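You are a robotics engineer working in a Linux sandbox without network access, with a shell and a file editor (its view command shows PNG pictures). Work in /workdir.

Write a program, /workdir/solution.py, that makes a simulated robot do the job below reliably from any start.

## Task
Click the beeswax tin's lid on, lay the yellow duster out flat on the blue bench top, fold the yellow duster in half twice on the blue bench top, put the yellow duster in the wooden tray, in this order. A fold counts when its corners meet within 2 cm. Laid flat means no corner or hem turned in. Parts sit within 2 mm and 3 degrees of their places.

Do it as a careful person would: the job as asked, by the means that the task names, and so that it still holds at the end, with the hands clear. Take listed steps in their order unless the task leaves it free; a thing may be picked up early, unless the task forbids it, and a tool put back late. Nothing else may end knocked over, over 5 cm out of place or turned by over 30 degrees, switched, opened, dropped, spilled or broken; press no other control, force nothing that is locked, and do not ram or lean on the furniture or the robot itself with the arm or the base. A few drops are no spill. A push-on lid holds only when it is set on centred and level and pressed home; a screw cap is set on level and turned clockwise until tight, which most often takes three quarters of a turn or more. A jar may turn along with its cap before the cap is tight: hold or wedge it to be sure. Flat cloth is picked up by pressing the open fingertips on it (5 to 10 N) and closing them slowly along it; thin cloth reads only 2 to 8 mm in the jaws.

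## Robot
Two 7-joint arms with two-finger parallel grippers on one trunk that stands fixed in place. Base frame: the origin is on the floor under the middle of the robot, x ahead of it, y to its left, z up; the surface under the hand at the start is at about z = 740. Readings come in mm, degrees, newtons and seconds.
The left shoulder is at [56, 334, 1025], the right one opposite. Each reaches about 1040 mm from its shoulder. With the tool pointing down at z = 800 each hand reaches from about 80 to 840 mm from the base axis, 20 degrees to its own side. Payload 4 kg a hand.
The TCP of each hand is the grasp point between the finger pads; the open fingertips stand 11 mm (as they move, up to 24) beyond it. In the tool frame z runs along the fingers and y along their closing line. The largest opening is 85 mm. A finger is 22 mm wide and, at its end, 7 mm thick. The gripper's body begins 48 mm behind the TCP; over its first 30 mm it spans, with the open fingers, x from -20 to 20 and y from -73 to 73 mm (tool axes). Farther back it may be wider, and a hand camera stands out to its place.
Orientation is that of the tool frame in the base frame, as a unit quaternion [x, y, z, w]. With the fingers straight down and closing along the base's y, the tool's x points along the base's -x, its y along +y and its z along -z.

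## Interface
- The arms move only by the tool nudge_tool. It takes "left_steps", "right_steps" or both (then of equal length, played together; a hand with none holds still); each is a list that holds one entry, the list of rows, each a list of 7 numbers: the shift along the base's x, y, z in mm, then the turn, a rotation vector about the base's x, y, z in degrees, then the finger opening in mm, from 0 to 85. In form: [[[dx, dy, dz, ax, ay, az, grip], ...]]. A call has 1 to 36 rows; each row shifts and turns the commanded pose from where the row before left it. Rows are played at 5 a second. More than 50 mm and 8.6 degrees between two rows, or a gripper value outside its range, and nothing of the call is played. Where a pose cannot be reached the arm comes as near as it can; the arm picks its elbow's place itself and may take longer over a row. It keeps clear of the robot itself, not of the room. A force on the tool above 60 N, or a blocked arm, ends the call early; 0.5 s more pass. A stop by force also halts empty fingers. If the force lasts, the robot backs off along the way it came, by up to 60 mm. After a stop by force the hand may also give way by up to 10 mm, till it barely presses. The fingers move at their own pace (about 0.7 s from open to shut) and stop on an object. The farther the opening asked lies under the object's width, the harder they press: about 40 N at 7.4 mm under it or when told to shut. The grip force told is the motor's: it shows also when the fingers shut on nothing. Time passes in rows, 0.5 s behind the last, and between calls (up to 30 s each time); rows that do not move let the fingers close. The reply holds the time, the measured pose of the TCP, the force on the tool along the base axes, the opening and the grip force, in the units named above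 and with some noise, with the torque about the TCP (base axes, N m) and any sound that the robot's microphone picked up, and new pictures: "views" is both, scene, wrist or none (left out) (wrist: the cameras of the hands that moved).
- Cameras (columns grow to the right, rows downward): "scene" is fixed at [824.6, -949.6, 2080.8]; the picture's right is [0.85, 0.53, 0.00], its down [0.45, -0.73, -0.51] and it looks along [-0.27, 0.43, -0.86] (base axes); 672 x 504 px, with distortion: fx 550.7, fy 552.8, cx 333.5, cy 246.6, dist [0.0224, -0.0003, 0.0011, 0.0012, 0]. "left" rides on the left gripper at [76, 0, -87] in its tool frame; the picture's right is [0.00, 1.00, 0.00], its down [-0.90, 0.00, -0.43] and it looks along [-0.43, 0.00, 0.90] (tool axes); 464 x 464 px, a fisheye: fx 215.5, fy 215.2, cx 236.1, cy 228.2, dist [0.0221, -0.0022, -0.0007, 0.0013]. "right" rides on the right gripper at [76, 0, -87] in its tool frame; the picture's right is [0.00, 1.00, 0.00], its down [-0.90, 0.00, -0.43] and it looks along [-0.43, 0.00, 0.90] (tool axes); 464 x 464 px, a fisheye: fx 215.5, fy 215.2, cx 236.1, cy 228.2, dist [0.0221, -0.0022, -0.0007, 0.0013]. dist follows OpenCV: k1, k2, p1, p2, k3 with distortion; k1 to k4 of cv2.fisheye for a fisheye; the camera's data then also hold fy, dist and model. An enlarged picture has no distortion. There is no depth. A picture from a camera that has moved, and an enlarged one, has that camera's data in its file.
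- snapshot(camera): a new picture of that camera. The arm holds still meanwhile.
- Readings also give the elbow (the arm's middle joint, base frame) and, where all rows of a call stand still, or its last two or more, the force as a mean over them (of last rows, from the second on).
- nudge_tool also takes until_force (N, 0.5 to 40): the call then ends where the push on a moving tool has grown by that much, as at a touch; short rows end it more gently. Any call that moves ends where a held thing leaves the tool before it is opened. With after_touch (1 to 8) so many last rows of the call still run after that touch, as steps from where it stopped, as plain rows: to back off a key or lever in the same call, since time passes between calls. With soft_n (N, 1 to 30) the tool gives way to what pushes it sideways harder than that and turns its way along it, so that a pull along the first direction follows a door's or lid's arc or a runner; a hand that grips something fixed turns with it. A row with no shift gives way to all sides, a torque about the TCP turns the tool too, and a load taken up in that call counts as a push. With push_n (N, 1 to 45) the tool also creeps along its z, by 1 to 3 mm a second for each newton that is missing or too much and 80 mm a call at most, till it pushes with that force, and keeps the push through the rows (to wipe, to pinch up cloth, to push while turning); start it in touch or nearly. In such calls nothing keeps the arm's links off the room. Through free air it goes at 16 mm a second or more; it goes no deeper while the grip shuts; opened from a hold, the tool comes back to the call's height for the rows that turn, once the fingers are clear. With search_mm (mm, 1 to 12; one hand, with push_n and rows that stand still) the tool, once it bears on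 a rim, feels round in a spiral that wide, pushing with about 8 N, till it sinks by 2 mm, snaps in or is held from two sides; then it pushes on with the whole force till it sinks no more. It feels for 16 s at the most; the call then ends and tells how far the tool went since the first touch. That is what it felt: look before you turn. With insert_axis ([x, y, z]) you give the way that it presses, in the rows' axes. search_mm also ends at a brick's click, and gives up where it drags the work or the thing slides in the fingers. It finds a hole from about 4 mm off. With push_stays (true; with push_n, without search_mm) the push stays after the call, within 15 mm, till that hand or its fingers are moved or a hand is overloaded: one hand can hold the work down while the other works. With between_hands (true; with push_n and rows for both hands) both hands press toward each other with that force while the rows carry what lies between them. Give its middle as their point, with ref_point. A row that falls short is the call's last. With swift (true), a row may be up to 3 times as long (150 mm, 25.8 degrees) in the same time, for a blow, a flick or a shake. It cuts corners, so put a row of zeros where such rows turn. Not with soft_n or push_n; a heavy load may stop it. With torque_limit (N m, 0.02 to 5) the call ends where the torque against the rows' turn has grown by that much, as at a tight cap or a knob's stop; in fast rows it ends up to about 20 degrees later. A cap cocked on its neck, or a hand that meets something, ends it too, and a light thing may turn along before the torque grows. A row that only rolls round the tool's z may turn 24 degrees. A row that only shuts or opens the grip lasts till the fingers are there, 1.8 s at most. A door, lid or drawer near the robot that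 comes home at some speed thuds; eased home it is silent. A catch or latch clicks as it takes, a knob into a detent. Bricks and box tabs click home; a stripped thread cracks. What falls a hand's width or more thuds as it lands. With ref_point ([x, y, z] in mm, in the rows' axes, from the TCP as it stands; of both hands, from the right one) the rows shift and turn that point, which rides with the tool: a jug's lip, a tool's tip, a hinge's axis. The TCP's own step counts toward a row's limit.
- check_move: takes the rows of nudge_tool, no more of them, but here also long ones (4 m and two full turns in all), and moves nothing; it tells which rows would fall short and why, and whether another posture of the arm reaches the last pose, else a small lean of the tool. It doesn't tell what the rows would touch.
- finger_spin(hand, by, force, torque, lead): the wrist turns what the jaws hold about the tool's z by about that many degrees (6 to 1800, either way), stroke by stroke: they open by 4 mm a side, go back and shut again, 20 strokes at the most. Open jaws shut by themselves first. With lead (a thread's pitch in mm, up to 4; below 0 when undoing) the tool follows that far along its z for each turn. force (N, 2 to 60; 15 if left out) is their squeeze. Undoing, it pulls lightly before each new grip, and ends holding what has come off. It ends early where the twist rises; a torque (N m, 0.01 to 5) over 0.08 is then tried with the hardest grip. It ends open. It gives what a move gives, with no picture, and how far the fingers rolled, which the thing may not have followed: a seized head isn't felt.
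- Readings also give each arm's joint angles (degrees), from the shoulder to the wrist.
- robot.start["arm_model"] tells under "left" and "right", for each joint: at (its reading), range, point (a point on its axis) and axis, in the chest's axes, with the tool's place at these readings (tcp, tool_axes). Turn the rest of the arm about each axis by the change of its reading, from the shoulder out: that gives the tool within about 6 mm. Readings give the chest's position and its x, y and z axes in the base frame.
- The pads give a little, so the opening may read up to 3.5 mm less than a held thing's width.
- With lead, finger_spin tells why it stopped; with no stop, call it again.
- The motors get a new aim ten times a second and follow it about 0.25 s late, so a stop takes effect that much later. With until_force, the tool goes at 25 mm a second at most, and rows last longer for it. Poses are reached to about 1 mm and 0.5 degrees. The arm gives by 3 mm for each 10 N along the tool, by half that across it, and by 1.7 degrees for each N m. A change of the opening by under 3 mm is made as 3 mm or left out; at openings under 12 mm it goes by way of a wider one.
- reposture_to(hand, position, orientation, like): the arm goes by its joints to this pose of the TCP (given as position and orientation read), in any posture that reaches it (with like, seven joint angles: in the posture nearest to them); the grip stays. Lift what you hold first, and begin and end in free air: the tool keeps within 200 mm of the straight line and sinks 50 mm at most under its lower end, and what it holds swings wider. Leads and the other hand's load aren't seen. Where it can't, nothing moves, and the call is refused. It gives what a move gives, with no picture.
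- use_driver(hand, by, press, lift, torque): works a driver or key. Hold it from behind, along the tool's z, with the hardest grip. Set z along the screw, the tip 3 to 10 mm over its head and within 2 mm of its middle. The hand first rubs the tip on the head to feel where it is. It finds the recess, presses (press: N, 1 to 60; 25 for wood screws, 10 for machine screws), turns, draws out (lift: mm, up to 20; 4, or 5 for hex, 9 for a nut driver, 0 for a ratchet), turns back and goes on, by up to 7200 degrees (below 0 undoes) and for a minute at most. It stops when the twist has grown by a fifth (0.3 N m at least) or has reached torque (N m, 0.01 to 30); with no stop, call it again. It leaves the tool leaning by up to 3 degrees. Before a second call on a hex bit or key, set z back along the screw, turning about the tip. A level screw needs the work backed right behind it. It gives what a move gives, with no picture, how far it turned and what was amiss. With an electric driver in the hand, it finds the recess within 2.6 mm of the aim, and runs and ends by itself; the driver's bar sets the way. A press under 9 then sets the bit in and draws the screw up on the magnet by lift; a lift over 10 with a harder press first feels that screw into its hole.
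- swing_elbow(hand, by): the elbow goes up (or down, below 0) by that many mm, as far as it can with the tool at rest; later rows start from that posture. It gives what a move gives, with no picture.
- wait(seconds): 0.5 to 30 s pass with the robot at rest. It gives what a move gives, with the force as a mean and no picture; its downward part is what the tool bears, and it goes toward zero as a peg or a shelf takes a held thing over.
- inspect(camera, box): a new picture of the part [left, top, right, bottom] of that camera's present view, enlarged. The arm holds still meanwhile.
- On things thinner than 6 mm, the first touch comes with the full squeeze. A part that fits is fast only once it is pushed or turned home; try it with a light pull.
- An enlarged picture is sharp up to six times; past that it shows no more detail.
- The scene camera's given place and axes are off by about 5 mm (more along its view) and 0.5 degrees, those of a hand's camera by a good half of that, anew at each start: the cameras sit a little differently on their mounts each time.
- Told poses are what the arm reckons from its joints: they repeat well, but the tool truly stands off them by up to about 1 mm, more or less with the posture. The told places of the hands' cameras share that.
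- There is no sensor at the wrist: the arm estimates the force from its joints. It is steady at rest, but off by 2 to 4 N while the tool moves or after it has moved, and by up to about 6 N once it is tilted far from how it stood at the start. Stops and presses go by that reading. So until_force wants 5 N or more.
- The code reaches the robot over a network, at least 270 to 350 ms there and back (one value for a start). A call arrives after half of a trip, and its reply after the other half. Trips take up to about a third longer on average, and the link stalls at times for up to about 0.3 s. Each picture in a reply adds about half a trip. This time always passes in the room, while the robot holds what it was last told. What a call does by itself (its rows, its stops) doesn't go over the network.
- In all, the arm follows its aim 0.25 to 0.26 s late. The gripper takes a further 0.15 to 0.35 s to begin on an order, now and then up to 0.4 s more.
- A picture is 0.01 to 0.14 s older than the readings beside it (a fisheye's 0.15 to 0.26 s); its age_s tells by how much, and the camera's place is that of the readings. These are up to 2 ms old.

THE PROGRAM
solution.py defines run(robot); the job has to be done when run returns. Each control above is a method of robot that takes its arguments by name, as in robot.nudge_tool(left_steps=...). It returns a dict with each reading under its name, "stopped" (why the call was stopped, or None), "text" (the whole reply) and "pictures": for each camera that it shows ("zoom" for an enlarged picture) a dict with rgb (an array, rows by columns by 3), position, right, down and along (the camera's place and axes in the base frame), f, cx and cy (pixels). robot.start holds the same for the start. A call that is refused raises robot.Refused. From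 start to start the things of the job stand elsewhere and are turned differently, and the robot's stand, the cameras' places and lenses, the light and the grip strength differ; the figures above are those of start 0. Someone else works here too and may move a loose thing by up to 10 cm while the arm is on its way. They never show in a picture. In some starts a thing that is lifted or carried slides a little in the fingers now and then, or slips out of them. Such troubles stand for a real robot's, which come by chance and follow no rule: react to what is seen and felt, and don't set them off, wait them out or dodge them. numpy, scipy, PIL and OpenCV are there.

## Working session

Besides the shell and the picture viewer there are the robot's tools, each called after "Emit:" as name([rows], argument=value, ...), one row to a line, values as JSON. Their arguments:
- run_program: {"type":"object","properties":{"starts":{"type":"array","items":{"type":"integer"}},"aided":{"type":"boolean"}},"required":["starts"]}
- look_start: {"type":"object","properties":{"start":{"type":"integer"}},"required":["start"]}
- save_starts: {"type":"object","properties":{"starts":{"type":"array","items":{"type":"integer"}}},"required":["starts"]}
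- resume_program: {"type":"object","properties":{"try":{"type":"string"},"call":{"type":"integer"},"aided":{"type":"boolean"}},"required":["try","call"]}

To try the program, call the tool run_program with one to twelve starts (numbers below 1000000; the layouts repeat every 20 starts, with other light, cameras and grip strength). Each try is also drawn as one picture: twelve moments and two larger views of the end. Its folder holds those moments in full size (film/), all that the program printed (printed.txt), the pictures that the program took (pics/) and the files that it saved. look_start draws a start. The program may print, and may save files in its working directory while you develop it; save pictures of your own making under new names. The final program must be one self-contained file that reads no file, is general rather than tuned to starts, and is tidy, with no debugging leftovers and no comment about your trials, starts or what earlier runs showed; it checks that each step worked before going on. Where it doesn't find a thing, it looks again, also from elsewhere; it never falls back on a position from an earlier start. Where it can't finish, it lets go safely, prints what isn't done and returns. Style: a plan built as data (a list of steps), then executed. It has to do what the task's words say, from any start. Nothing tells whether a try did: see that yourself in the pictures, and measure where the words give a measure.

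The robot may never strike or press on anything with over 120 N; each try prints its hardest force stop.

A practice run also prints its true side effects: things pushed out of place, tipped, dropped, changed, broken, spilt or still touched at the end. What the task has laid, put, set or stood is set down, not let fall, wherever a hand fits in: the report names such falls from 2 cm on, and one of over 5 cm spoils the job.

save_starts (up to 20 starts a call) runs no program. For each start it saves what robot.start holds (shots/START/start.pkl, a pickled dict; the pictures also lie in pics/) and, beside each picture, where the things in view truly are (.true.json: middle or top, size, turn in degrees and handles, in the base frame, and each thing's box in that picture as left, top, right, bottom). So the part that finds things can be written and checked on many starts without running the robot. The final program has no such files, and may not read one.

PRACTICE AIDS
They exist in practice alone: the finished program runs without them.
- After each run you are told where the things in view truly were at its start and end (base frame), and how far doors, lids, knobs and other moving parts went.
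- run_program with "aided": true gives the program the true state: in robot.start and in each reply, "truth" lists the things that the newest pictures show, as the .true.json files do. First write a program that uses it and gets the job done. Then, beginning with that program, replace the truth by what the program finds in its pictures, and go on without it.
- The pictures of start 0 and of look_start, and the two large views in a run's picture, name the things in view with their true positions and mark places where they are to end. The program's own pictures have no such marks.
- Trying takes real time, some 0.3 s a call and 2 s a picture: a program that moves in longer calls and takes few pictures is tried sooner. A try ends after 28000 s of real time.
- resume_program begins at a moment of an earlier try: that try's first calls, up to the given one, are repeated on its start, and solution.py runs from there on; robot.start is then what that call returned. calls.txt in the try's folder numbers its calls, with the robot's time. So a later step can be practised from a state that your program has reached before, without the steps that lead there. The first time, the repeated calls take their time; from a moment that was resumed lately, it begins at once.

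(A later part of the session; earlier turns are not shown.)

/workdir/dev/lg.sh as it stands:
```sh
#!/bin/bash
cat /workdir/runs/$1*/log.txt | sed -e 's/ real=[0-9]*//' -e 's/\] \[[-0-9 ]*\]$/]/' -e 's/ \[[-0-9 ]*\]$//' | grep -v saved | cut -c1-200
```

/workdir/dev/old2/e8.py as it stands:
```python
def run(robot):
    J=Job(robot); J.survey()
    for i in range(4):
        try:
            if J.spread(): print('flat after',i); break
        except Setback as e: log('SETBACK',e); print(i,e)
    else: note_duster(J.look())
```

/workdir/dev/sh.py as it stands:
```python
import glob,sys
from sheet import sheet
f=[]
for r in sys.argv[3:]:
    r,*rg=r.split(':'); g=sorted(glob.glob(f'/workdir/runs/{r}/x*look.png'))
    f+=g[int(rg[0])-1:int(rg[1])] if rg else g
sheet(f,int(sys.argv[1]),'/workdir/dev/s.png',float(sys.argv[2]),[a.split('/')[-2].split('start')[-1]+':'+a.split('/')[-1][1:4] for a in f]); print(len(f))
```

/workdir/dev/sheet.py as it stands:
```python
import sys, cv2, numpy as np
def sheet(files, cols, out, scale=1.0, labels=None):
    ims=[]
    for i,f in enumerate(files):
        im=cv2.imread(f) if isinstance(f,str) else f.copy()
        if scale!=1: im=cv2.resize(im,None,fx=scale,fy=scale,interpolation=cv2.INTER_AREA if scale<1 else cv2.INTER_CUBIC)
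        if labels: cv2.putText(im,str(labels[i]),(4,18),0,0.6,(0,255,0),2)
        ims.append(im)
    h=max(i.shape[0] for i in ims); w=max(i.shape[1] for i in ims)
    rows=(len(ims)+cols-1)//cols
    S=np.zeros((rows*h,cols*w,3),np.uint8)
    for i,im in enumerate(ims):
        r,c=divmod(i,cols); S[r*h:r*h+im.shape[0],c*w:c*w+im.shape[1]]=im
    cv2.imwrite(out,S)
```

View /workdir/dev/s.png

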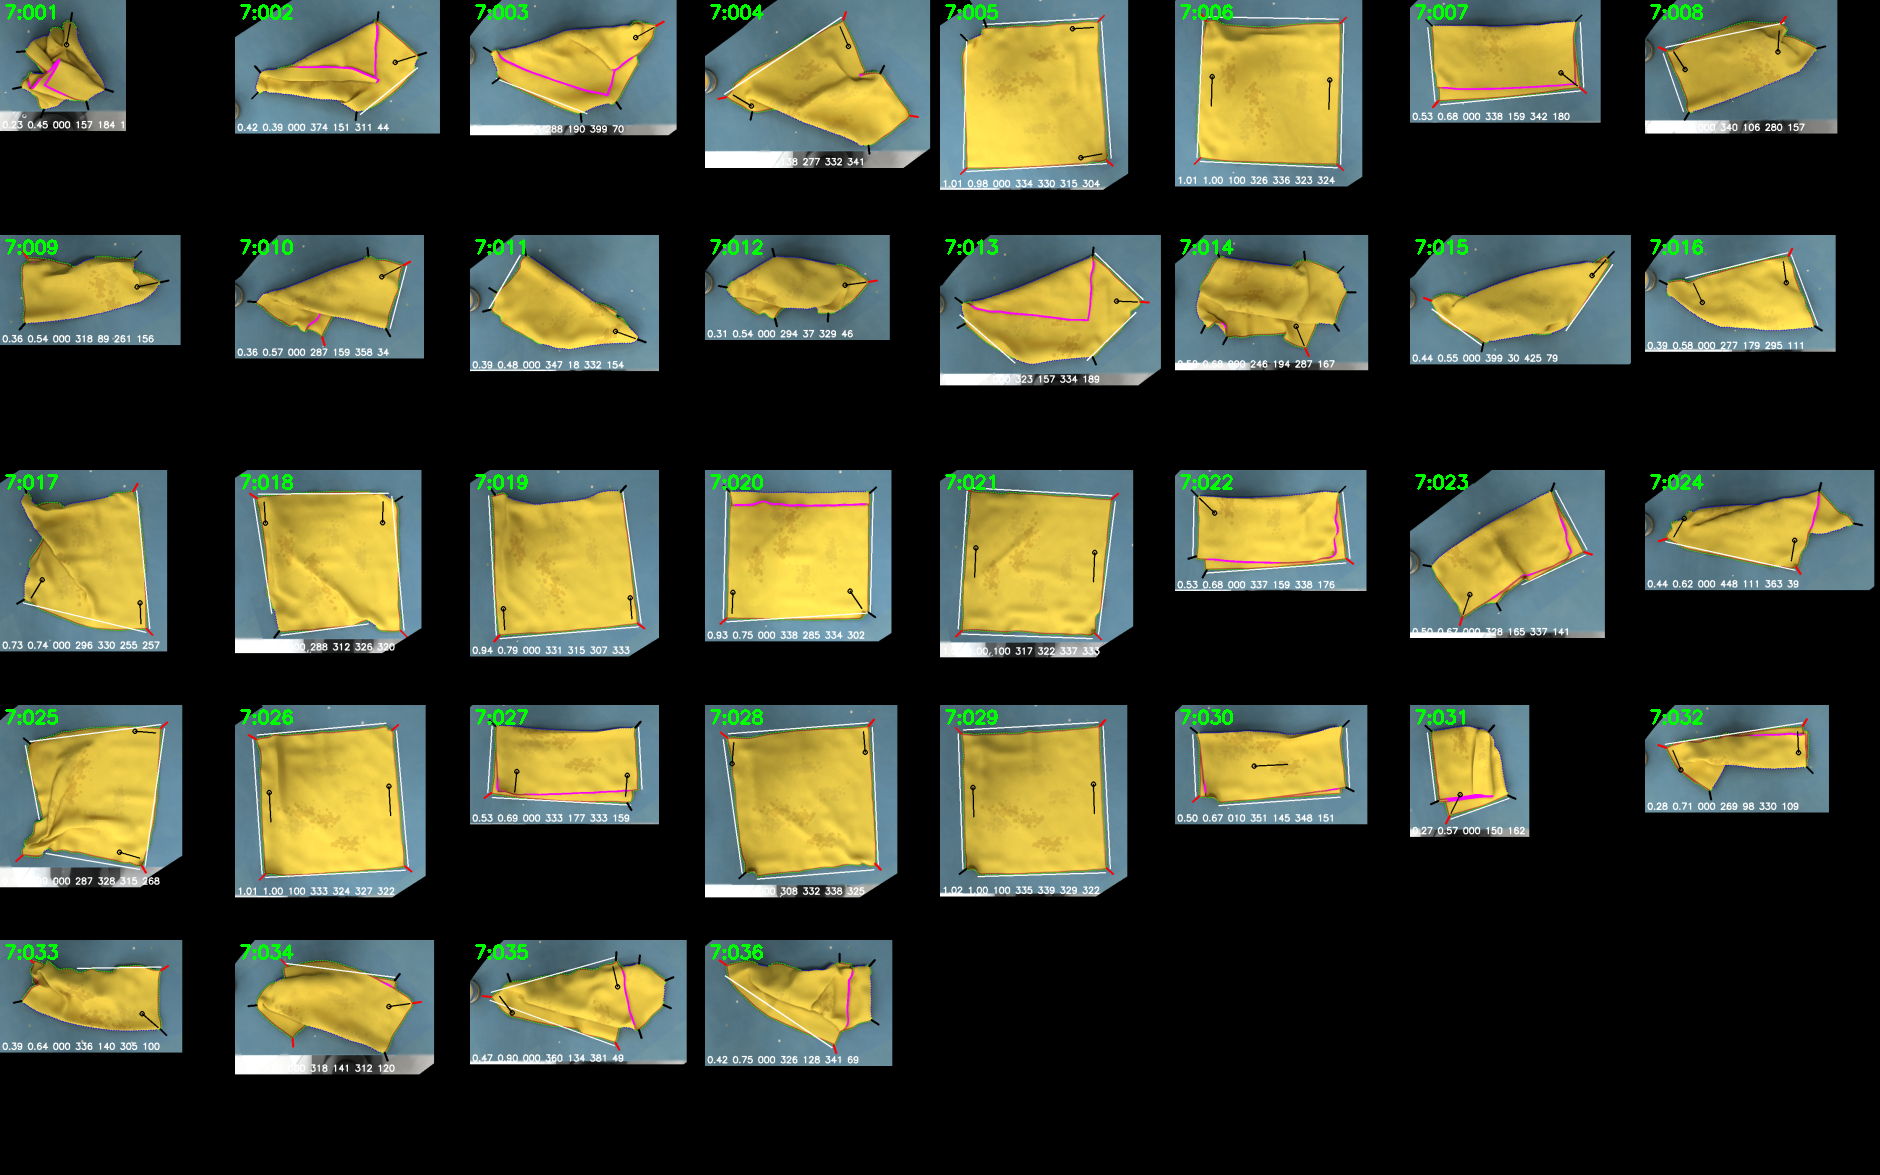

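```bash
cd /workdir/dev; python3 sh.py 10 0.34 025_start0 025_start4; for s in 0 1 4 5 6 7; do echo == $s; grep -E 'SEEN|cloth|pinch|CALIB' ../runs/025_start$s/log.txt | awk '/SEEN/{if(p>0){print substr($0,1,150); getline; print; p=0; if($0!~/xx/ && last~/once 1/) p=1} } {last=$0} /flat 1|once 1/{ if($0~/SEEN/){print substr($0,1,200); getline; print; p=1}} /pinch/{if(p>0) print substr($0,1,170)} /CALIB/{print}' | uniq | sed -e 's/ real=[0-9]*//' ; done | cut -c1-180
```

```text
66
== 0
   CALIB left [-2.3 -1.1  0. ]
   CALIB right [-1.5 -0.7  0. ]
== 1
   CALIB left [0.1 0.3 0. ]
   CALIB right [-0.1 -0.8  0. ]
== 4
   CALIB left [-1.8 -2.5  0. ]
   CALIB right [5.3 0.4 0. ]
   SEEN x013_look #278 area 1.00 hemmed 0.98 flaps [] flat 1 once 0 twice 0 [318.  327.4 333.3 330.9] [ 316.6 -256.8  644.  -262.8  634.8   70.4  304.1   60.9]
   cloth [[646, -260, 744], [637, 72, 741], [302, 64, 741], [318, -254, 747]] top 760.0 open 0.97 DIST [332, 335, 318, 328, 473, 456]
[pinch] t=545.9 #285 l:[467.7, 42.5, 765.4] F[-0.9, -1.5, 8.5] g3.1/37.0 r:[477.1, -237.6, 765.5] F[-0.5, 0.2, 7.4] g3.1/12.3 [ 26  47 -15  95  17  40  39] [-28
   SEEN x014_look #294 area 0.50 hemmed 0.69 flaps [20, 17] flat 0 once 1 twice 0 [331.3 151.8 325.  173.6] [ 471.2 -270.2  622.  -253.   629.4   71.9
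   cloth [[470, -268, 741], [458, 63, 748], [478, 84, 741], [464, -252, 752]] top 768.0 open 0.49 DIST [331, 30, 336, 20, 352, 315]
   SEEN x029_look #543 area 1.01 hemmed 1.00 flaps [] flat 1 once 0 twice 0 [326.9 331.3 330.2 329.9] [ 303.4 -260.8  634.2 -278.9  647.8   50.9  318.2   65.8]
   cloth [[634, -279, 741], [305, -259, 746], [319, 69, 741], [649, 55, 741]] top 753.0 open 0.98 DIST [330, 328, 330, 334, 469, 466]
[pinch] t=1101.2 #550 l:[480.8, 34.8, 765.4] F[0.8, -1.2, 7.7] g2.8/10.9 r:[467.6, -248.0, 765.6] F[-2.2, 1.2, 7.4] g4.5/5.6 [38 47  5 92 -5 41 62] [ 32  42  30
[pinch] t=1102.8 #551 l:[480.1, 35.6, 765.5] F[-0.4, -1.8, 2.4] g2.8/10.8 r:[467.2, -248.1, 765.8] F[-0.6, 2.8, 1.6] g3.9/3.6 [38 47  5 92 -5 41 62] [ 32  42  3
[pinch] t=1103.8 #552 l:[480.1, 35.5, 765.5] F[-0.4, -1.9, 2.4] g2.8/10.6 r:[467.2, -248.2, 765.7] F[0.8, 3.3, 4.1] g3.9/3.1 [38 47  5 92 -5 41 62] [ 32  42  30
[pinch] t=1105.8 #553 l:[480.1, 35.5, 765.5] F[-0.3, -2.1, 2.3] g2.8/10.6 r:[466.5, -247.4, 765.7] F[-0.3, 0.5, 4.1] g2.5/36.4 [38 47  5 92 -5 41 62] [ 33  42  
   SEEN x030_look #562 area 0.51 hemmed 0.68 flaps [17] flat 0 once 1 twice 0 [329.6 163.7 322.6 161.2] [ 455.4 -258.9  618.4 -244.4  590.6   76.9  42
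   cloth [[456, -259, 741], [468, -260, 748], [434, 73, 747], [431, 71, 747]] top 756.0 open 0.5 DIST [14, 335, 4, 331, 333, 333]
== 5
   CALIB left [ 3.6 -0.3  0. ]
   CALIB right [ 2.8 -0.   0. ]
   SEEN x018_look #376 area 1.03 hemmed 0.99 flaps [] flat 1 once 0 twice 0 [327.9 332.1 325.8 325. ] [ 384.1 -159.   716.1 -165.   719.5  160.8  394.5  168.7]
   cloth [[710, -165, 742], [389, -156, 747], [398, 164, 741], [720, 149, 741]] top 755.0 open 0.94 DIST [321, 320, 322, 314, 453, 450]
[pinch] t=774.9 #383 l:[553.5, 141.4, 766.0] F[-1.1, -0.7, 8.6] g3.1/12.1 r:[548.8, -139.3, 765.6] F[1.8, 2.4, 7.7] g4.1/9.9 [  0  55 -36  88  39  51  40] [ -9 
[pinch] t=776.6 #384 l:[553.3, 142.3, 766.1] F[-0.3, -1.9, 2.6] g3.1/13.1 r:[548.4, -139.6, 765.7] F[1.4, 1.8, 2.0] g4.1/9.8 [  0  55 -37  88  39  51  41] [ -9 
   SEEN x019_look #393 area 0.51 hemmed 0.68 flaps [25, 10] flat 0 once 0 twice 0 [331.3 145.4 339.6 160.3] [ 404.1 -181.2  548.9 -193.8  578.4  144.6
   cloth [[403, -181, 741], [407, -169, 750], [441, 163, 749], [420, 139, 762]] top 772.0 open 0.48 DIST [16, 334, 34, 321, 346, 309]
   SEEN x027_look #531 area 1.03 hemmed 1.00 flaps [] flat 1 once 0 twice 0 [329.2 341.8 323.  333.4] [ 396.2 -199.8  736.9 -173.   709.   148.8  376.2  128.8]
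   cloth [[707, 145, 744], [378, 126, 741], [398, -198, 741], [731, -169, 748]] top 753.0 open 0.96 DIST [330, 325, 334, 315, 462, 460]
[pinch] t=1103.2 #538 l:[541.8, 116.6, 766.1] F[-0.1, -0.5, 8.5] g3.1/5.9 r:[563.4, -164.0, 765.8] F[-0.3, 2.6, 8.3] g3.1/35.5 [-11  83 -87  87  83  87  10] [ -
[pinch] t=1104.9 #539 l:[541.4, 117.2, 766.2] F[0.7, -0.9, 2.0] g2.7/5.9 r:[562.4, -164.8, 766.1] F[0.1, 2.6, 1.5] g3.1/35.1 [-11  83 -87  87  82  87  10] [ -9 
   SEEN x028_look #548 area 0.50 hemmed 0.69 flaps [] flat 0 once 1 twice 0 [340.7 147.2 337.7 166.8] [ 396.2 -194.8  543.4 -193.4  561.9  143.8  395.
   cloth [[395, 145, 741], [400, 142, 743], [397, -192, 742], [399, -186, 741]] top 767.0 open 0.48 DIST [6, 334, 6, 331, 337, 328]
== 6
   CALIB left [1.4 0.9 0. ]
   CALIB right [ 4.  -1.2  0. ]
   SEEN x016_look #320 area 1.03 hemmed 1.00 flaps [] flat 1 once 0 twice 0 [322.9 336.5 341.2 335.1] [ 395.1 -181.9  731.4 -190.4  730.   150.8  395.1  140.9]
   cloth [[397, -180, 741], [397, 140, 744], [731, 149, 744], [731, -188, 744]] top 755.0 open 0.97 DIST [320, 334, 337, 334, 469, 468]
[pinch] t=635.8 #327 l:[559.5, 122.3, 765.7] F[-1.2, 1.3, 8.4] g3.6/15.7 r:[561.6, -163.4, 766.0] F[-0.7, 0.2, 6.9] g10.4/34.6 [  0  58 -43  85  45  55  34] [  
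   SEEN x017_look #336 area 0.54 hemmed 0.68 flaps [24, 22] flat 0 once 0 twice 0 [337.3 159.  343.4 146.2] [ 444.6 -172.8  600.9 -201.4  626.8  141. 
   cloth [[472, -194, 741], [478, 142, 746], [484, 161, 741], [446, -171, 741]] top 761.0 open 0.51 DIST [336, 21, 334, 35, 355, 315]
   SEEN x025_look #476 area 1.04 hemmed 1.00 flaps [] flat 1 once 0 twice 0 [332.8 329.8 337.9 338. ] [ 392.2 -185.8  721.8 -174.4  716.8  163.4  379.2  146.8]
   cloth [[718, 163, 741], [723, -173, 741], [395, -183, 743], [385, 145, 747]] top 755.0 open 0.99 DIST [336, 328, 328, 334, 473, 464]
[pinch] t=950.9 #483 l:[546.1, 132.0, 765.5] F[-2.0, 1.5, 8.6] g3.6/5.7 r:[554.6, -156.1, 765.9] F[-0.5, 1.1, 7.3] g3.6/4.4 [  1  55 -38  89  41  51  34] [18 48
[pinch] t=953.0 #484 l:[545.7, 132.8, 765.5] F[-0.3, 0.8, 2.2] g3.2/5.5 r:[554.0, -156.2, 765.9] F[0.2, 1.5, 2.7] g2.5/40.9 [  0  55 -38  89  41  51  35] [18 48
   SEEN x026_look #493 area 0.54 hemmed 0.69 flaps [32, 11] flat 0 once 0 twice 0 [332.7 182.7 339.9 162.9] [ 438.2 -198.8  620.8 -204.8  608.   134.8
   cloth [[446, 139, 743], [440, -197, 741], [474, -209, 744], [450, 126, 749]] top 757.0 open 0.53 DIST [336, 36, 336, 15, 349, 323]
== 7
   CALIB left [ 1.7 -0.6  0. ]
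   CALIB right [3.6 1.  0. ]
   SEEN x006_look #162 area 1.01 hemmed 1.00 flaps [] flat 1 once 0 twice 0 [326.5 335.7 322.8 323.9] [ 395.2 -180.2  730.8 -186.9  734.2  135.8  410.4  145.9]
   cloth [[731, 138, 741], [410, 149, 741], [392, -179, 741], [723, -181, 754]] top 760.0 open 0.97 DIST [321, 328, 331, 319, 464, 455]
[pinch] t=300.8 #169 l:[569.5, 117.6, 765.7] F[-1.8, -2.3, 8.3] g11.7/20.3 r:[562.6, -160.9, 765.6] F[-1.1, -0.2, 7.8] g3.6/20.2 [  6  55 -31  82  32  51  45] [
   SEEN x007_look #178 area 0.53 hemmed 0.68 flaps [31] flat 0 once 0 twice 0 [338.  158.5 342.1 179.7] [ 413.6 -209.8  571.8 -200.   561.3  141.9  38
   cloth [[380, 127, 745], [413, 132, 743], [419, -198, 746], [412, -209, 741]] top 771.0 open 0.51 DIST [33, 330, 14, 338, 327, 341]
   SEEN x021_look #424 area 1.00 hemmed 1.00 flaps [] flat 1 once 0 twice 0 [317.1 321.9 337.4 332.8] [ 351.4 -192.6  670.8 -232.4  689.8  104.4  357.6  124.4]
   cloth [[359, 125, 748], [689, 103, 746], [669, -231, 742], [360, -184, 758]] top 758.0 open 0.96 DIST [331, 335, 313, 309, 472, 437]
[pinch] t=830.4 #431 l:[520.5, 91.5, 766.0] F[-0.9, -0.9, 7.3] g12.3/20.9 r:[509.1, -189.9, 766.3] F[-1.5, 1.0, 6.9] g3.6/8.8 [ 16  49 -18  91  20  43  49] [-13
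[pinch] t=832.1 #432 l:[519.6, 92.2, 766.4] F[-0.3, -1.1, 1.5] g12.3/20.6 r:[508.9, -189.9, 766.4] F[-0.3, 1.3, 3.1] g3.6/8.5 [ 16  49 -18  91  20  43  49] [-13
   SEEN x022_look #441 area 0.53 hemmed 0.68 flaps [26, 26, 18] flat 0 once 0 twice 0 [337.3 158.5 337.7 176.2] [ 403.2 -211.7  560.8 -194.7  551.8  1
   cloth [[402, 145, 747], [376, 126, 742], [400, -210, 741], [417, -177, 759]] top 759.0 open 0.52 DIST [33, 337, 41, 323, 355, 306]
   SEEN x026_look #509 area 1.01 hemmed 1.00 flaps [] flat 1 once 0 twice 0 [333.  323.7 326.8 321.6] [ 399.4 -210.4  721.8 -181.8  702.8  144.4  382.1  122.2]
   cloth [[400, -205, 749], [390, 114, 769], [701, 144, 744], [716, -165, 751]] top 769.0 open 0.96 DIST [320, 313, 309, 319, 461, 429]
[pinch] t=1004.2 #516 l:[542.2, 110.4, 765.9] F[0.2, -2.4, 7.2] g3.3/4.5 r:[557.9, -174.4, 766.2] F[-2.2, -0.6, 8.8] g4.5/5.6 [  6  53 -32  88  34  48  36] [-13
[pinch] t=1006.0 #517 l:[541.2, 110.9, 766.1] F[0.1, -2.1, 3.6] g3.3/4.2 r:[557.4, -174.4, 766.3] F[-0.4, -0.3, 2.0] g3.3/3.3 [  6  53 -32  88  34  48  36] [-13
[pinch] t=1007.5 #518 l:[540.8, 111.2, 766.2] F[-1.3, -3.2, 1.4] g4.5/0.0 r:[557.2, -174.7, 766.3] F[-0.4, -0.3, 2.3] g4.8/0.1 [  6  53 -32  88  34  49  36] [-1
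[pinch] t=1009.3 #519 l:[541.1, 111.1, 766.0] F[-1.3, -2.6, 2.6] g2.7/21.0 r:[557.3, -174.5, 766.2] F[-0.4, -0.6, 4.1] g2.7/20.7 [  6  53 -32  88  34  49  36] [
   SEEN x027_look #528 area 0.53 hemmed 0.69 flaps [29, 15] flat 0 once 0 twice 0 [332.6 176.6 332.6 159.3] [ 382.2 -188.   558.4 -198.8  561.9  133.8
   cloth [[409, -203, 746], [410, 117, 771], [400, 145, 741], [381, -186, 741]] top 771.0 open 0.52 DIST [321, 42, 332, 33, 348, 306]
   SEEN x029_look #564 area 1.02 hemmed 1.00 flaps [] flat 1 once 0 twice 0 [335.  339.2 329.1 322.2] [ 389.1 -198.8  727.8 -181.8  710.2  146.8  388.2  136.2]
   cloth [[389, -194, 749], [394, 119, 768], [707, 146, 747], [720, -176, 753]] top 768.0 open 0.98 DIST [314, 315, 322, 332, 466, 440]
[pinch] t=1115.3 #571 l:[546.3, 118.5, 765.9] F[0.1, -0.4, 7.5] g12.9/18.4 r:[556.6, -167.9, 766.1] F[-0.1, -0.2, 6.9] g4.5/4.4 [ 12  50 -20  88  22  45  48] [-
[pinch] t=1117.0 #572 l:[545.2, 119.4, 766.5] F[0.7, -0.6, 1.3] g12.9/18.4 r:[556.0, -168.1, 766.2] F[1.2, 0.5, 2.2] g4.5/3.9 [ 12  50 -20  88  22  45  48] [-13
   SEEN x030_look #581 area 0.50 hemmed 0.67 flaps [17, 14] flat 0 once 1 twice 0 [350.5 144.9 347.7 150.6] [ 424.1 -212.9  568.8 -205.4  553.6  141.9
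   cloth [[424, -210, 748], [405, 103, 770], [400, 138, 741], [407, -199, 741]] top 770.0 open 0.48 DIST [314, 46, 337, 21, 349, 303]
```

View /workdir/dev/s.png

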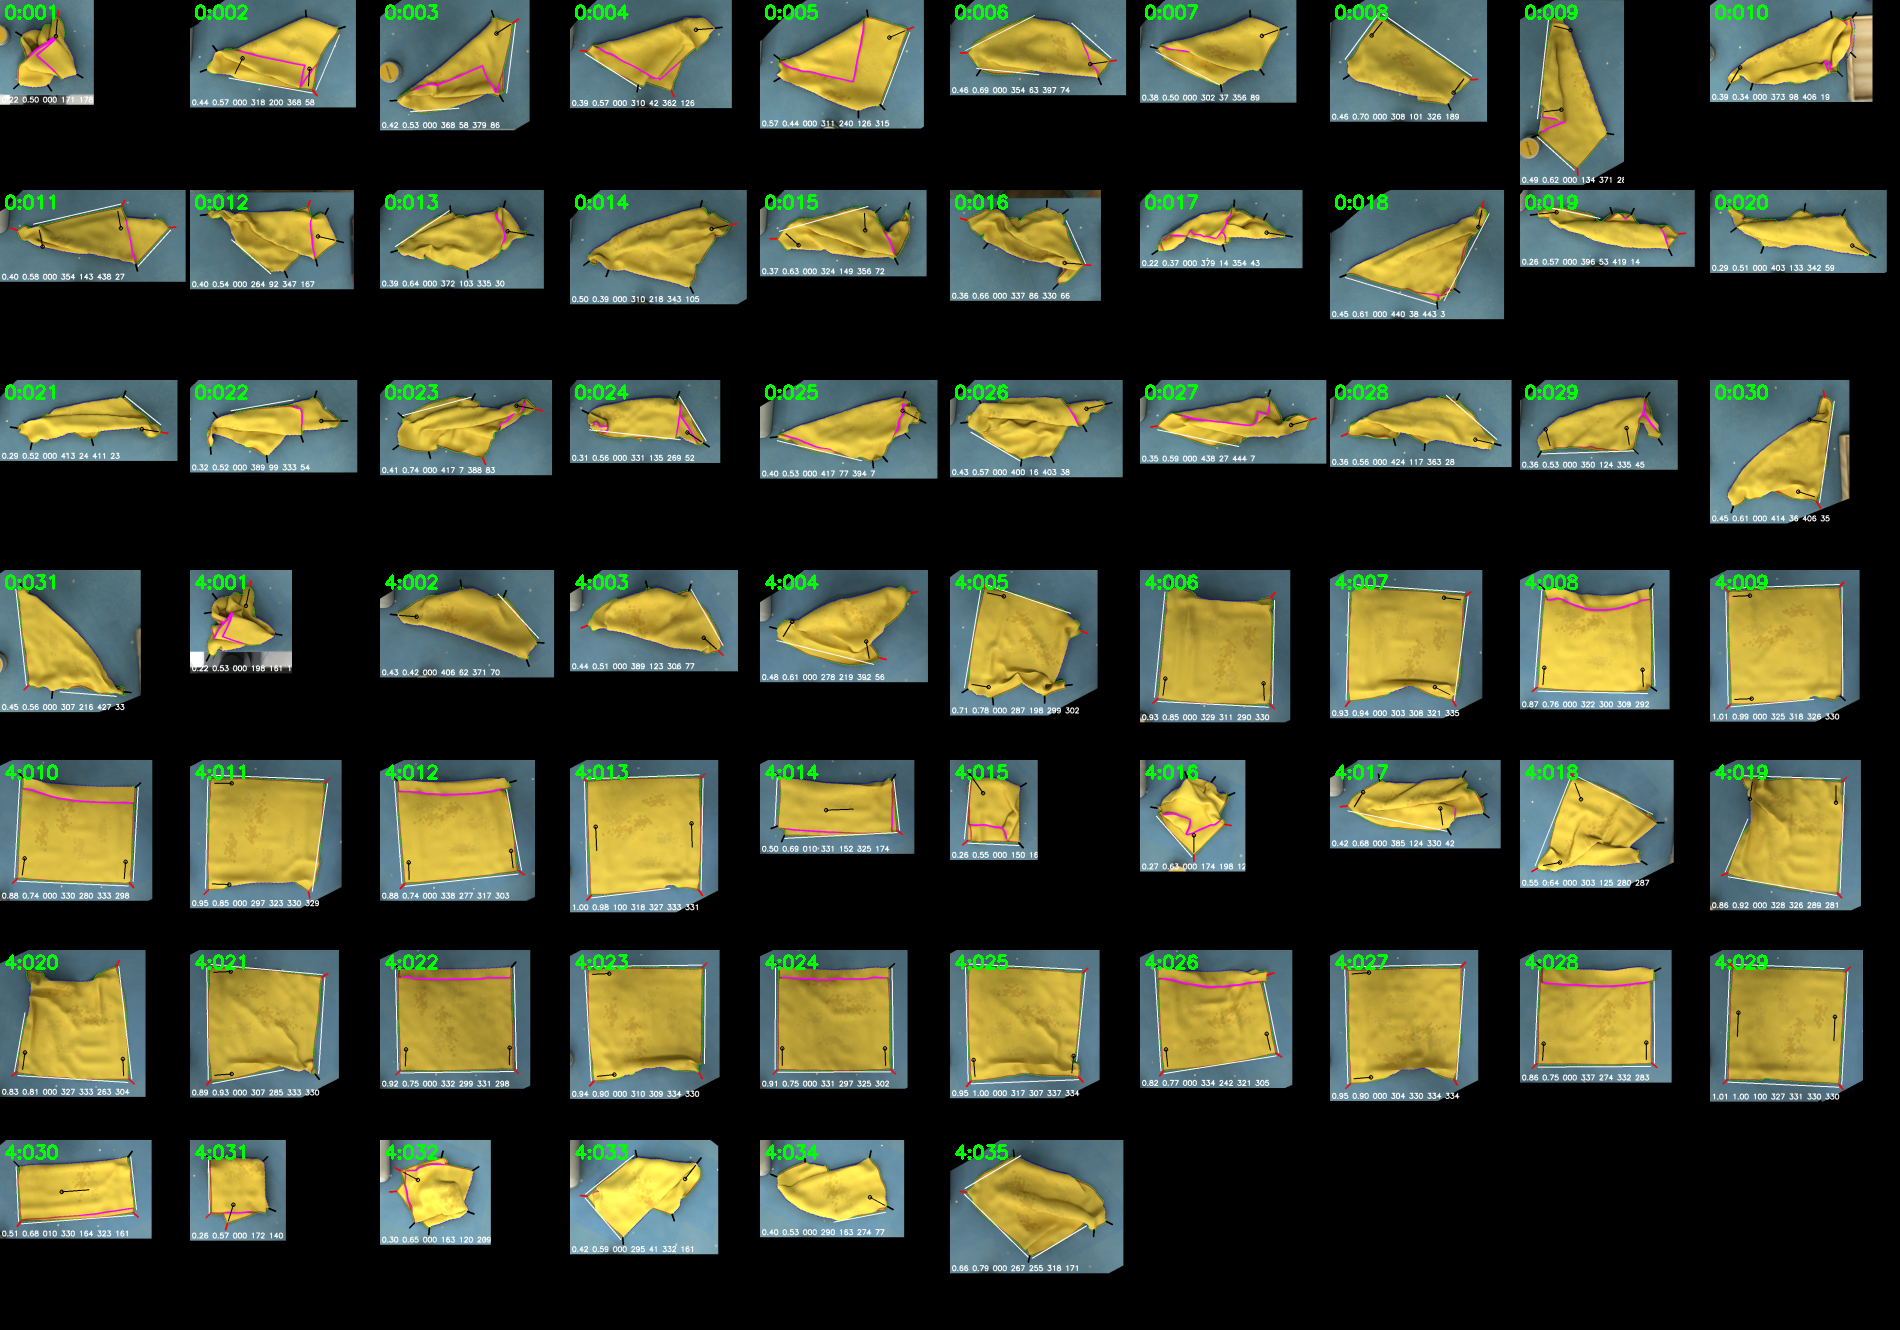

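```bash
cd /workdir/dev; python3 sh.py 10 0.34 025_start1 025_start5; cat old/e8.py 2>/dev/null | head -5; ls old old2
```

```text
62
old:
act.py
core.py
dbg.py
draw.py
see.py

old2:
act.py
dbg.py
e1.py
e10.py
e11.py
e12.py
e13.py
e14.py
e15.py
e16.py
e17.py
e2.py
e3.py
e4.py
e5.py
e6.py
e7.py
e8.py
e9.py
t1.py
t2.py
x6.py
xf.py
xg.py
xl2.py
xlib.py
xr.py
```

View /workdir/dev/s.png

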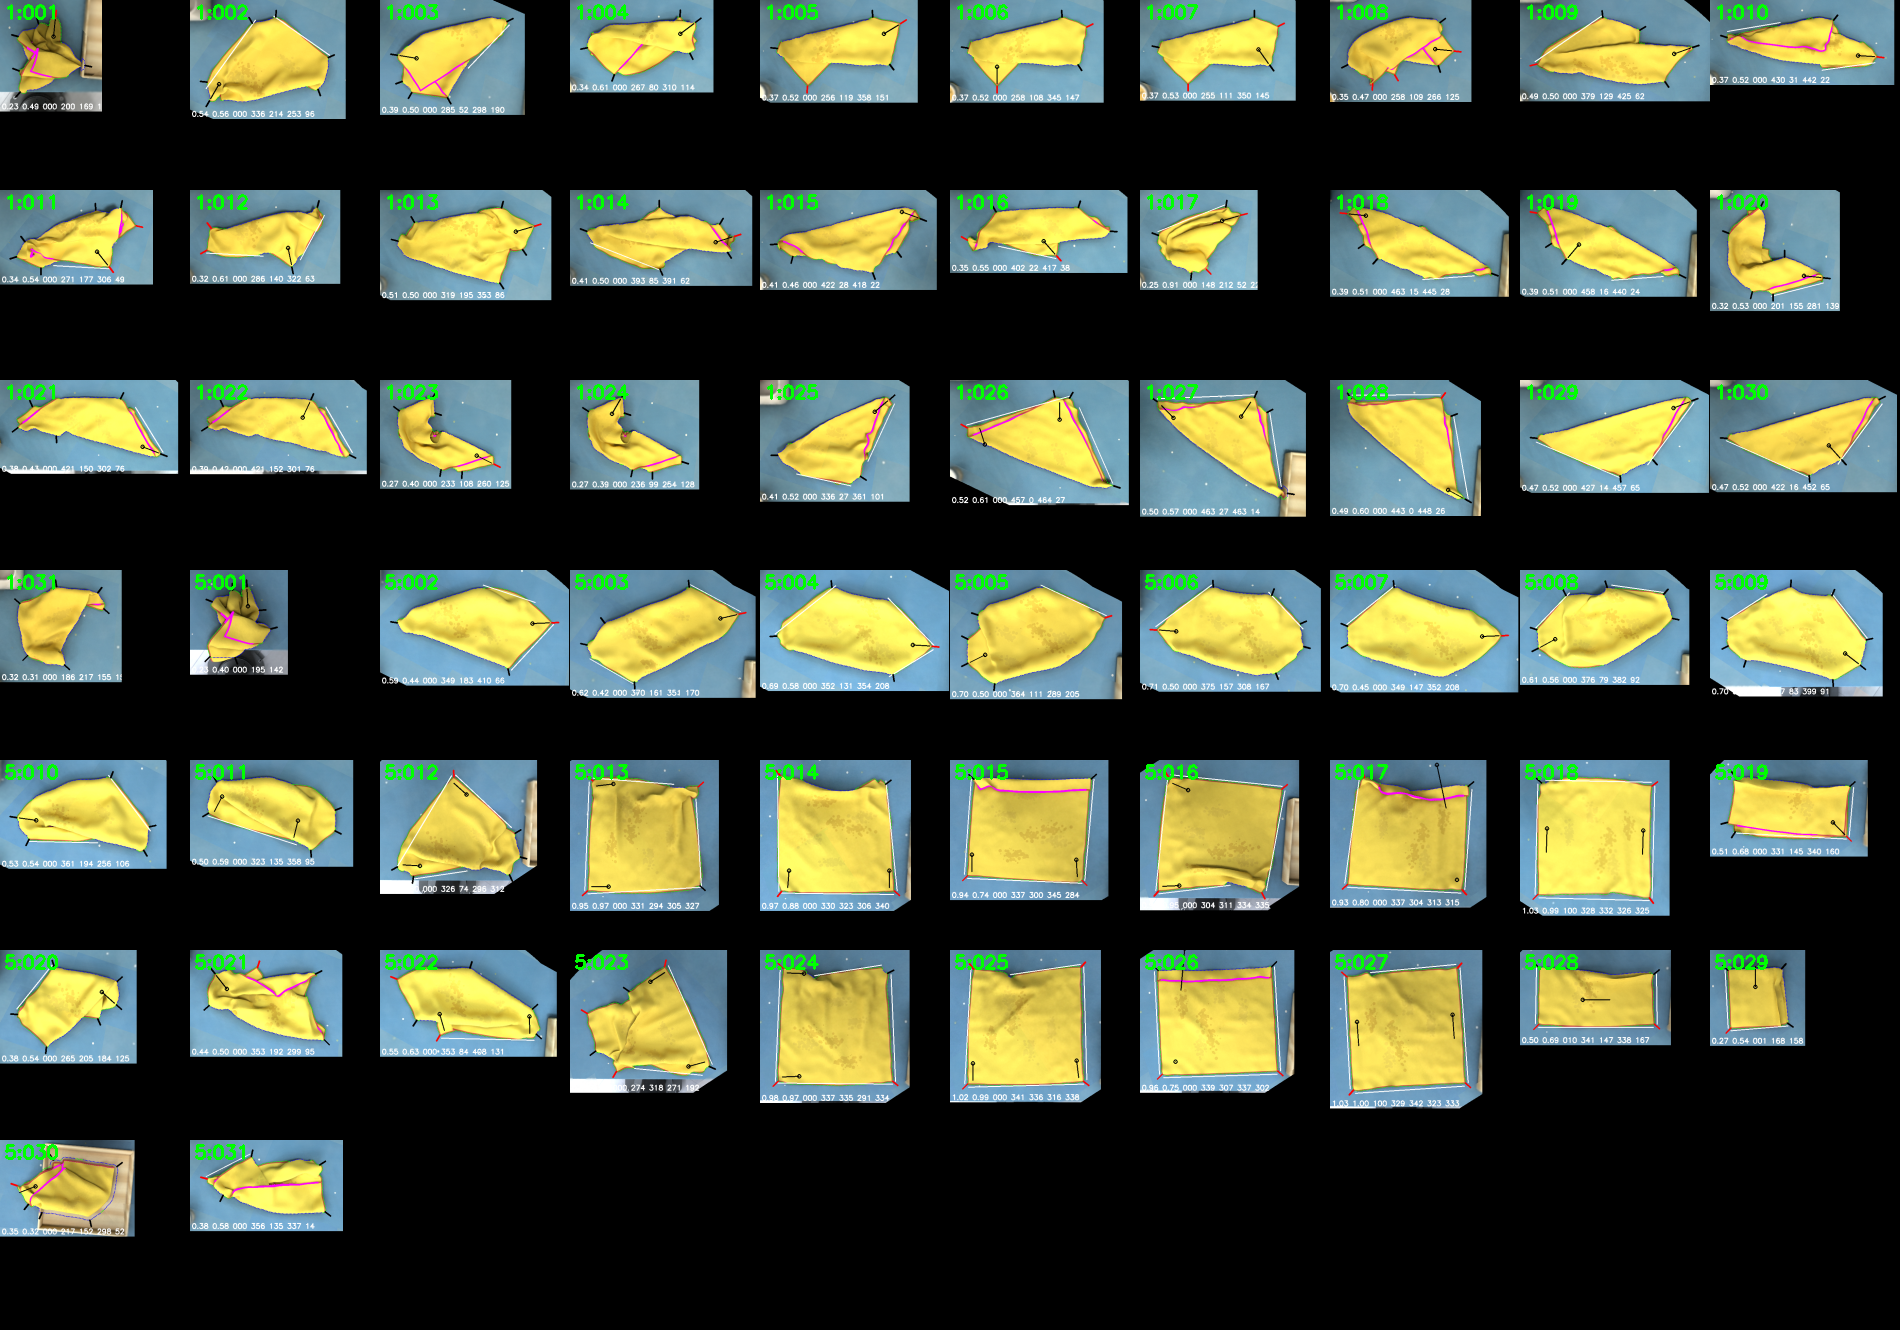

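```bash
cd /workdir/dev; f(){ sed -n "/$2/,/$3/p" ../runs/025_start$1/log.txt | sed -E -e 's/ real=[0-9]*//' -e 's/ \[[-0-9 ]*\] \[[-0-9 ]*\]$//' -e 's/ [lr]:\[[0-9.]*, -?[0-9.]*, 10[56][0-9.]*\] F\[[^]]*\] g[0-9.\/]*//' | cut -c1-190; }; f 5 x028_look x030_look; f 4 x030_look x031_look | grep -E 'pinch|cloth|CARRY|follow'; grep -A1 -E 'SEEN x(031|015)' ../runs/025_start4/log.txt ../runs/025_start7/log.txt | grep cloth; python3 sh.py 4 0.8 025_start5:28:30 025_start4:14:15 025_start4:30:31 025_start7:31:31
```

```text
   SEEN x028_look #548 area 0.50 hemmed 0.69 flaps [] flat 0 once 1 twice 0 [340.7 147.2 337.7 166.8] [ 396.2 -194.8  543.4 -193.4  561.9  143.8  395.2  145.9]
   cloth [[395, 145, 741], [400, 142, 743], [397, -192, 742], [399, -186, 741]] top 767.0 open 0.48 DIST [6, 334, 6, 331, 337, 328]
   check: every row is in reach
   CARRY over True right bite [467.7 -24.2] az 90 yaw 0 lean [0. 0.] -> [530. -60. 752.] yaw -90;
[press_on] t=1125.4 #550 r:[467.5, -24.2, 798.0] F[0.1, 2.0, 0.1] g79.9/0.0
     > stops so far: 1
   MOVED? False
[press_on] t=1129.3 #552 r:[467.2, -23.0, 766.8] F[0.4, 0.6, 0.3] g79.9/0.1
     > stops so far: 1
[press_on] t=1131.4 #553 r:[467.9, -22.5, 754.5] F[0.1, 0.2, 8.1] g80.9/2.5
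     > stops so far: 1
[pinch] t=1138.3 #554 r:[468.8, -22.1, 766.2] F[1.3, 2.0, 7.7] g3.7/11.2
     > stops so far: 1
[pinch] t=1140.0 #555 r:[467.8, -22.8, 766.8] F[0.7, 1.4, 2.1] g3.7/10.7
     > stops so far: 1
[follow] t=1147.5 #556 r:[530.0, -60.2, 776.5] F[-0.3, 1.5, 5.4] g3.7/34.8
     > stops so far: 1
[tip_over] t=1150.1 #557 r:[531.4, -60.0, 777.8] F[0.8, 1.6, 1.0] g31.3/0.0
     > stops so far: 1
[tip_over] t=1152.2 #558 r:[574.6, -60.3, 861.1] F[-0.4, 2.0, 1.7] g31.3/0.0
     > stops so far: 1
[view_from] t=1155.3 #559 r:[416.6, -101.0, 1061.5] F[1.3, 0.5, 0.6] g85.3/0.0
     > stops so far: 1
   SEEN x029_look #561 area 0.27 hemmed 0.54 flaps [] flat 0 once 0 twice 1 [167.9 158.4 161.3 170.6] [ 411.1 -153.8  568.8 -139.5  566.9   21.8  396.6   13.5]
   cloth [[401, 14, 742], [403, 1, 741], [398, 13, 743], [398, 3, 742]] top 768.0 open 0.25 DIST [13, 13, 10, 11, 3, 5]
   IN TRAY False
   cloth [[401, 14, 742], [403, 1, 741], [398, 13, 743], [398, 3, 742]] top 768.0 open 0.25 DIST [13, 13, 10, 11, 3, 5]
[view_from] t=1159.4 #562 r:[404.6, -343.3, 1063.8] F[0.5, 0.1, 0.7] g85.3/0.0
     > stops so far: 1
   TRAY Tray(centre=array([ 489. , -362.1]), yaw=-4, match=0.7691406607627869) {'name': 'duster tray', 'top': [488.0, -362.0, 745.0], 'size': [233.0, 223.0], 'yaw': -95.0}
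   check: every row is in reach
   CARRY over True right bite [517.9 -59.5] az -179 yaw 91 lean [-0.  0.] -> [ 486.4 -399.   756. ] yaw -4;
[press_on] t=1164.3 #565 r:[547.8, -60.0, 803.1] F[1.1, 0.5, 0.3] g60.5/0.0
     > stops so far: 1
   MOVED? False
[press_on] t=1167.4 #567 r:[547.3, -59.3, 768.9] F[0.6, 0.7, 1.5] g60.5/0.1
     > stops so far: 1
[press_on] t=1169.5 #568 r:[547.9, -59.3, 762.2] F[1.0, 1.2, 4.4] g60.5/0.6
     > stops so far: 1
[pinch] t=1172.5 #569 r:[518.8, -58.4, 767.8] F[2.8, 0.4, 9.6] g10.9/34.8
     > stops so far: 1
[follow] t=1176.0 #570 r:[499.7, -193.8, 933.6] F[0.3, 1.7, -0.5] g8.8/28.1
     > stops so far: 1
[follow] t=1180.0 #572 r:[486.4, -398.4, 778.7] F[1.0, 2.7, -0.1] g8.8/28.6
     > stops so far: 1
[tip_over] t=1181.7 #573 r:[486.1, -398.8, 778.4] F[1.7, 2.3, -0.8] g36.7/0.2
     > stops so far: 1
[tip_over] t=1183.6 #574 r:[482.0, -444.6, 868.5] F[0.9, 1.2, 0.8] g36.7/0.0
     > stops so far: 1
[view_from] t=1185.4 #575 r:[413.9, -356.2, 1062.8] F[-0.4, 0.6, 0.7] g85.3/0.1
     > stops so far: 1
[view_from] t=1187.6 #577 r:[413.9, -356.7, 1063.2] F[-0.3, -0.2, 1.2] g85.3/0.1
     > stops so far: 1
   SEEN x030_look #582 area 0.35 hemmed 0.32 flaps [40, 11] flat 0 once 0 twice 0 [216.9 151.6 297.8  51.8] [ 415.7 -398.1  557.  -452.9  500.8 -160.5  455.  -184.8]
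   cloth [[456, -259, 741], [468, -260, 748], [434, 73, 747], [431, 71, 747]] top 756.0 open 0.5 DIST [14, 335, 4, 331, 333, 333]
   CARRY over True right bite [519.2 -88.6] az 94 yaw 4 lean [0. 0.] -> [510. -60. 752.] yaw -90;
[pinch] t=1138.2 #568 r:[520.5, -88.2, 766.1] F[-1.9, -0.3, 8.4] g3.9/12.1
[follow] t=1148.8 #569 r:[508.4, -60.2, 770.1] F[-0.8, -0.6, 2.9] g3.6/36.9
../runs/025_start4/log.txt-   cloth [[363, 5, 747], [366, 18, 741], [366, 7, 741], [414, 10, 761]] top 773.0 open 0.26 DIST [15, 11, 52, 53, 7, 53]
../runs/025_start4/log.txt-   cloth [[401, 15, 741], [402, 14, 748], [396, 8, 741], [371, -31, 741]] top 768.0 open 0.26 DIST [7, 11, 46, 55, 9, 55]
../runs/025_start7/log.txt-   cloth [[598, -192, 741], [462, -10, 741], [488, 220, 741], [448, -12, 741]] top 773.0 open 0.43 DIST [227, 231, 235, 234, 426, 14]
../runs/025_start7/log.txt-   cloth [[401, 0, 754], [396, 1, 741], [360, -19, 743], [393, 3, 742]] top 784.0 open 0.27 DIST [14, 41, 40, 15, 47, 4]
8
```

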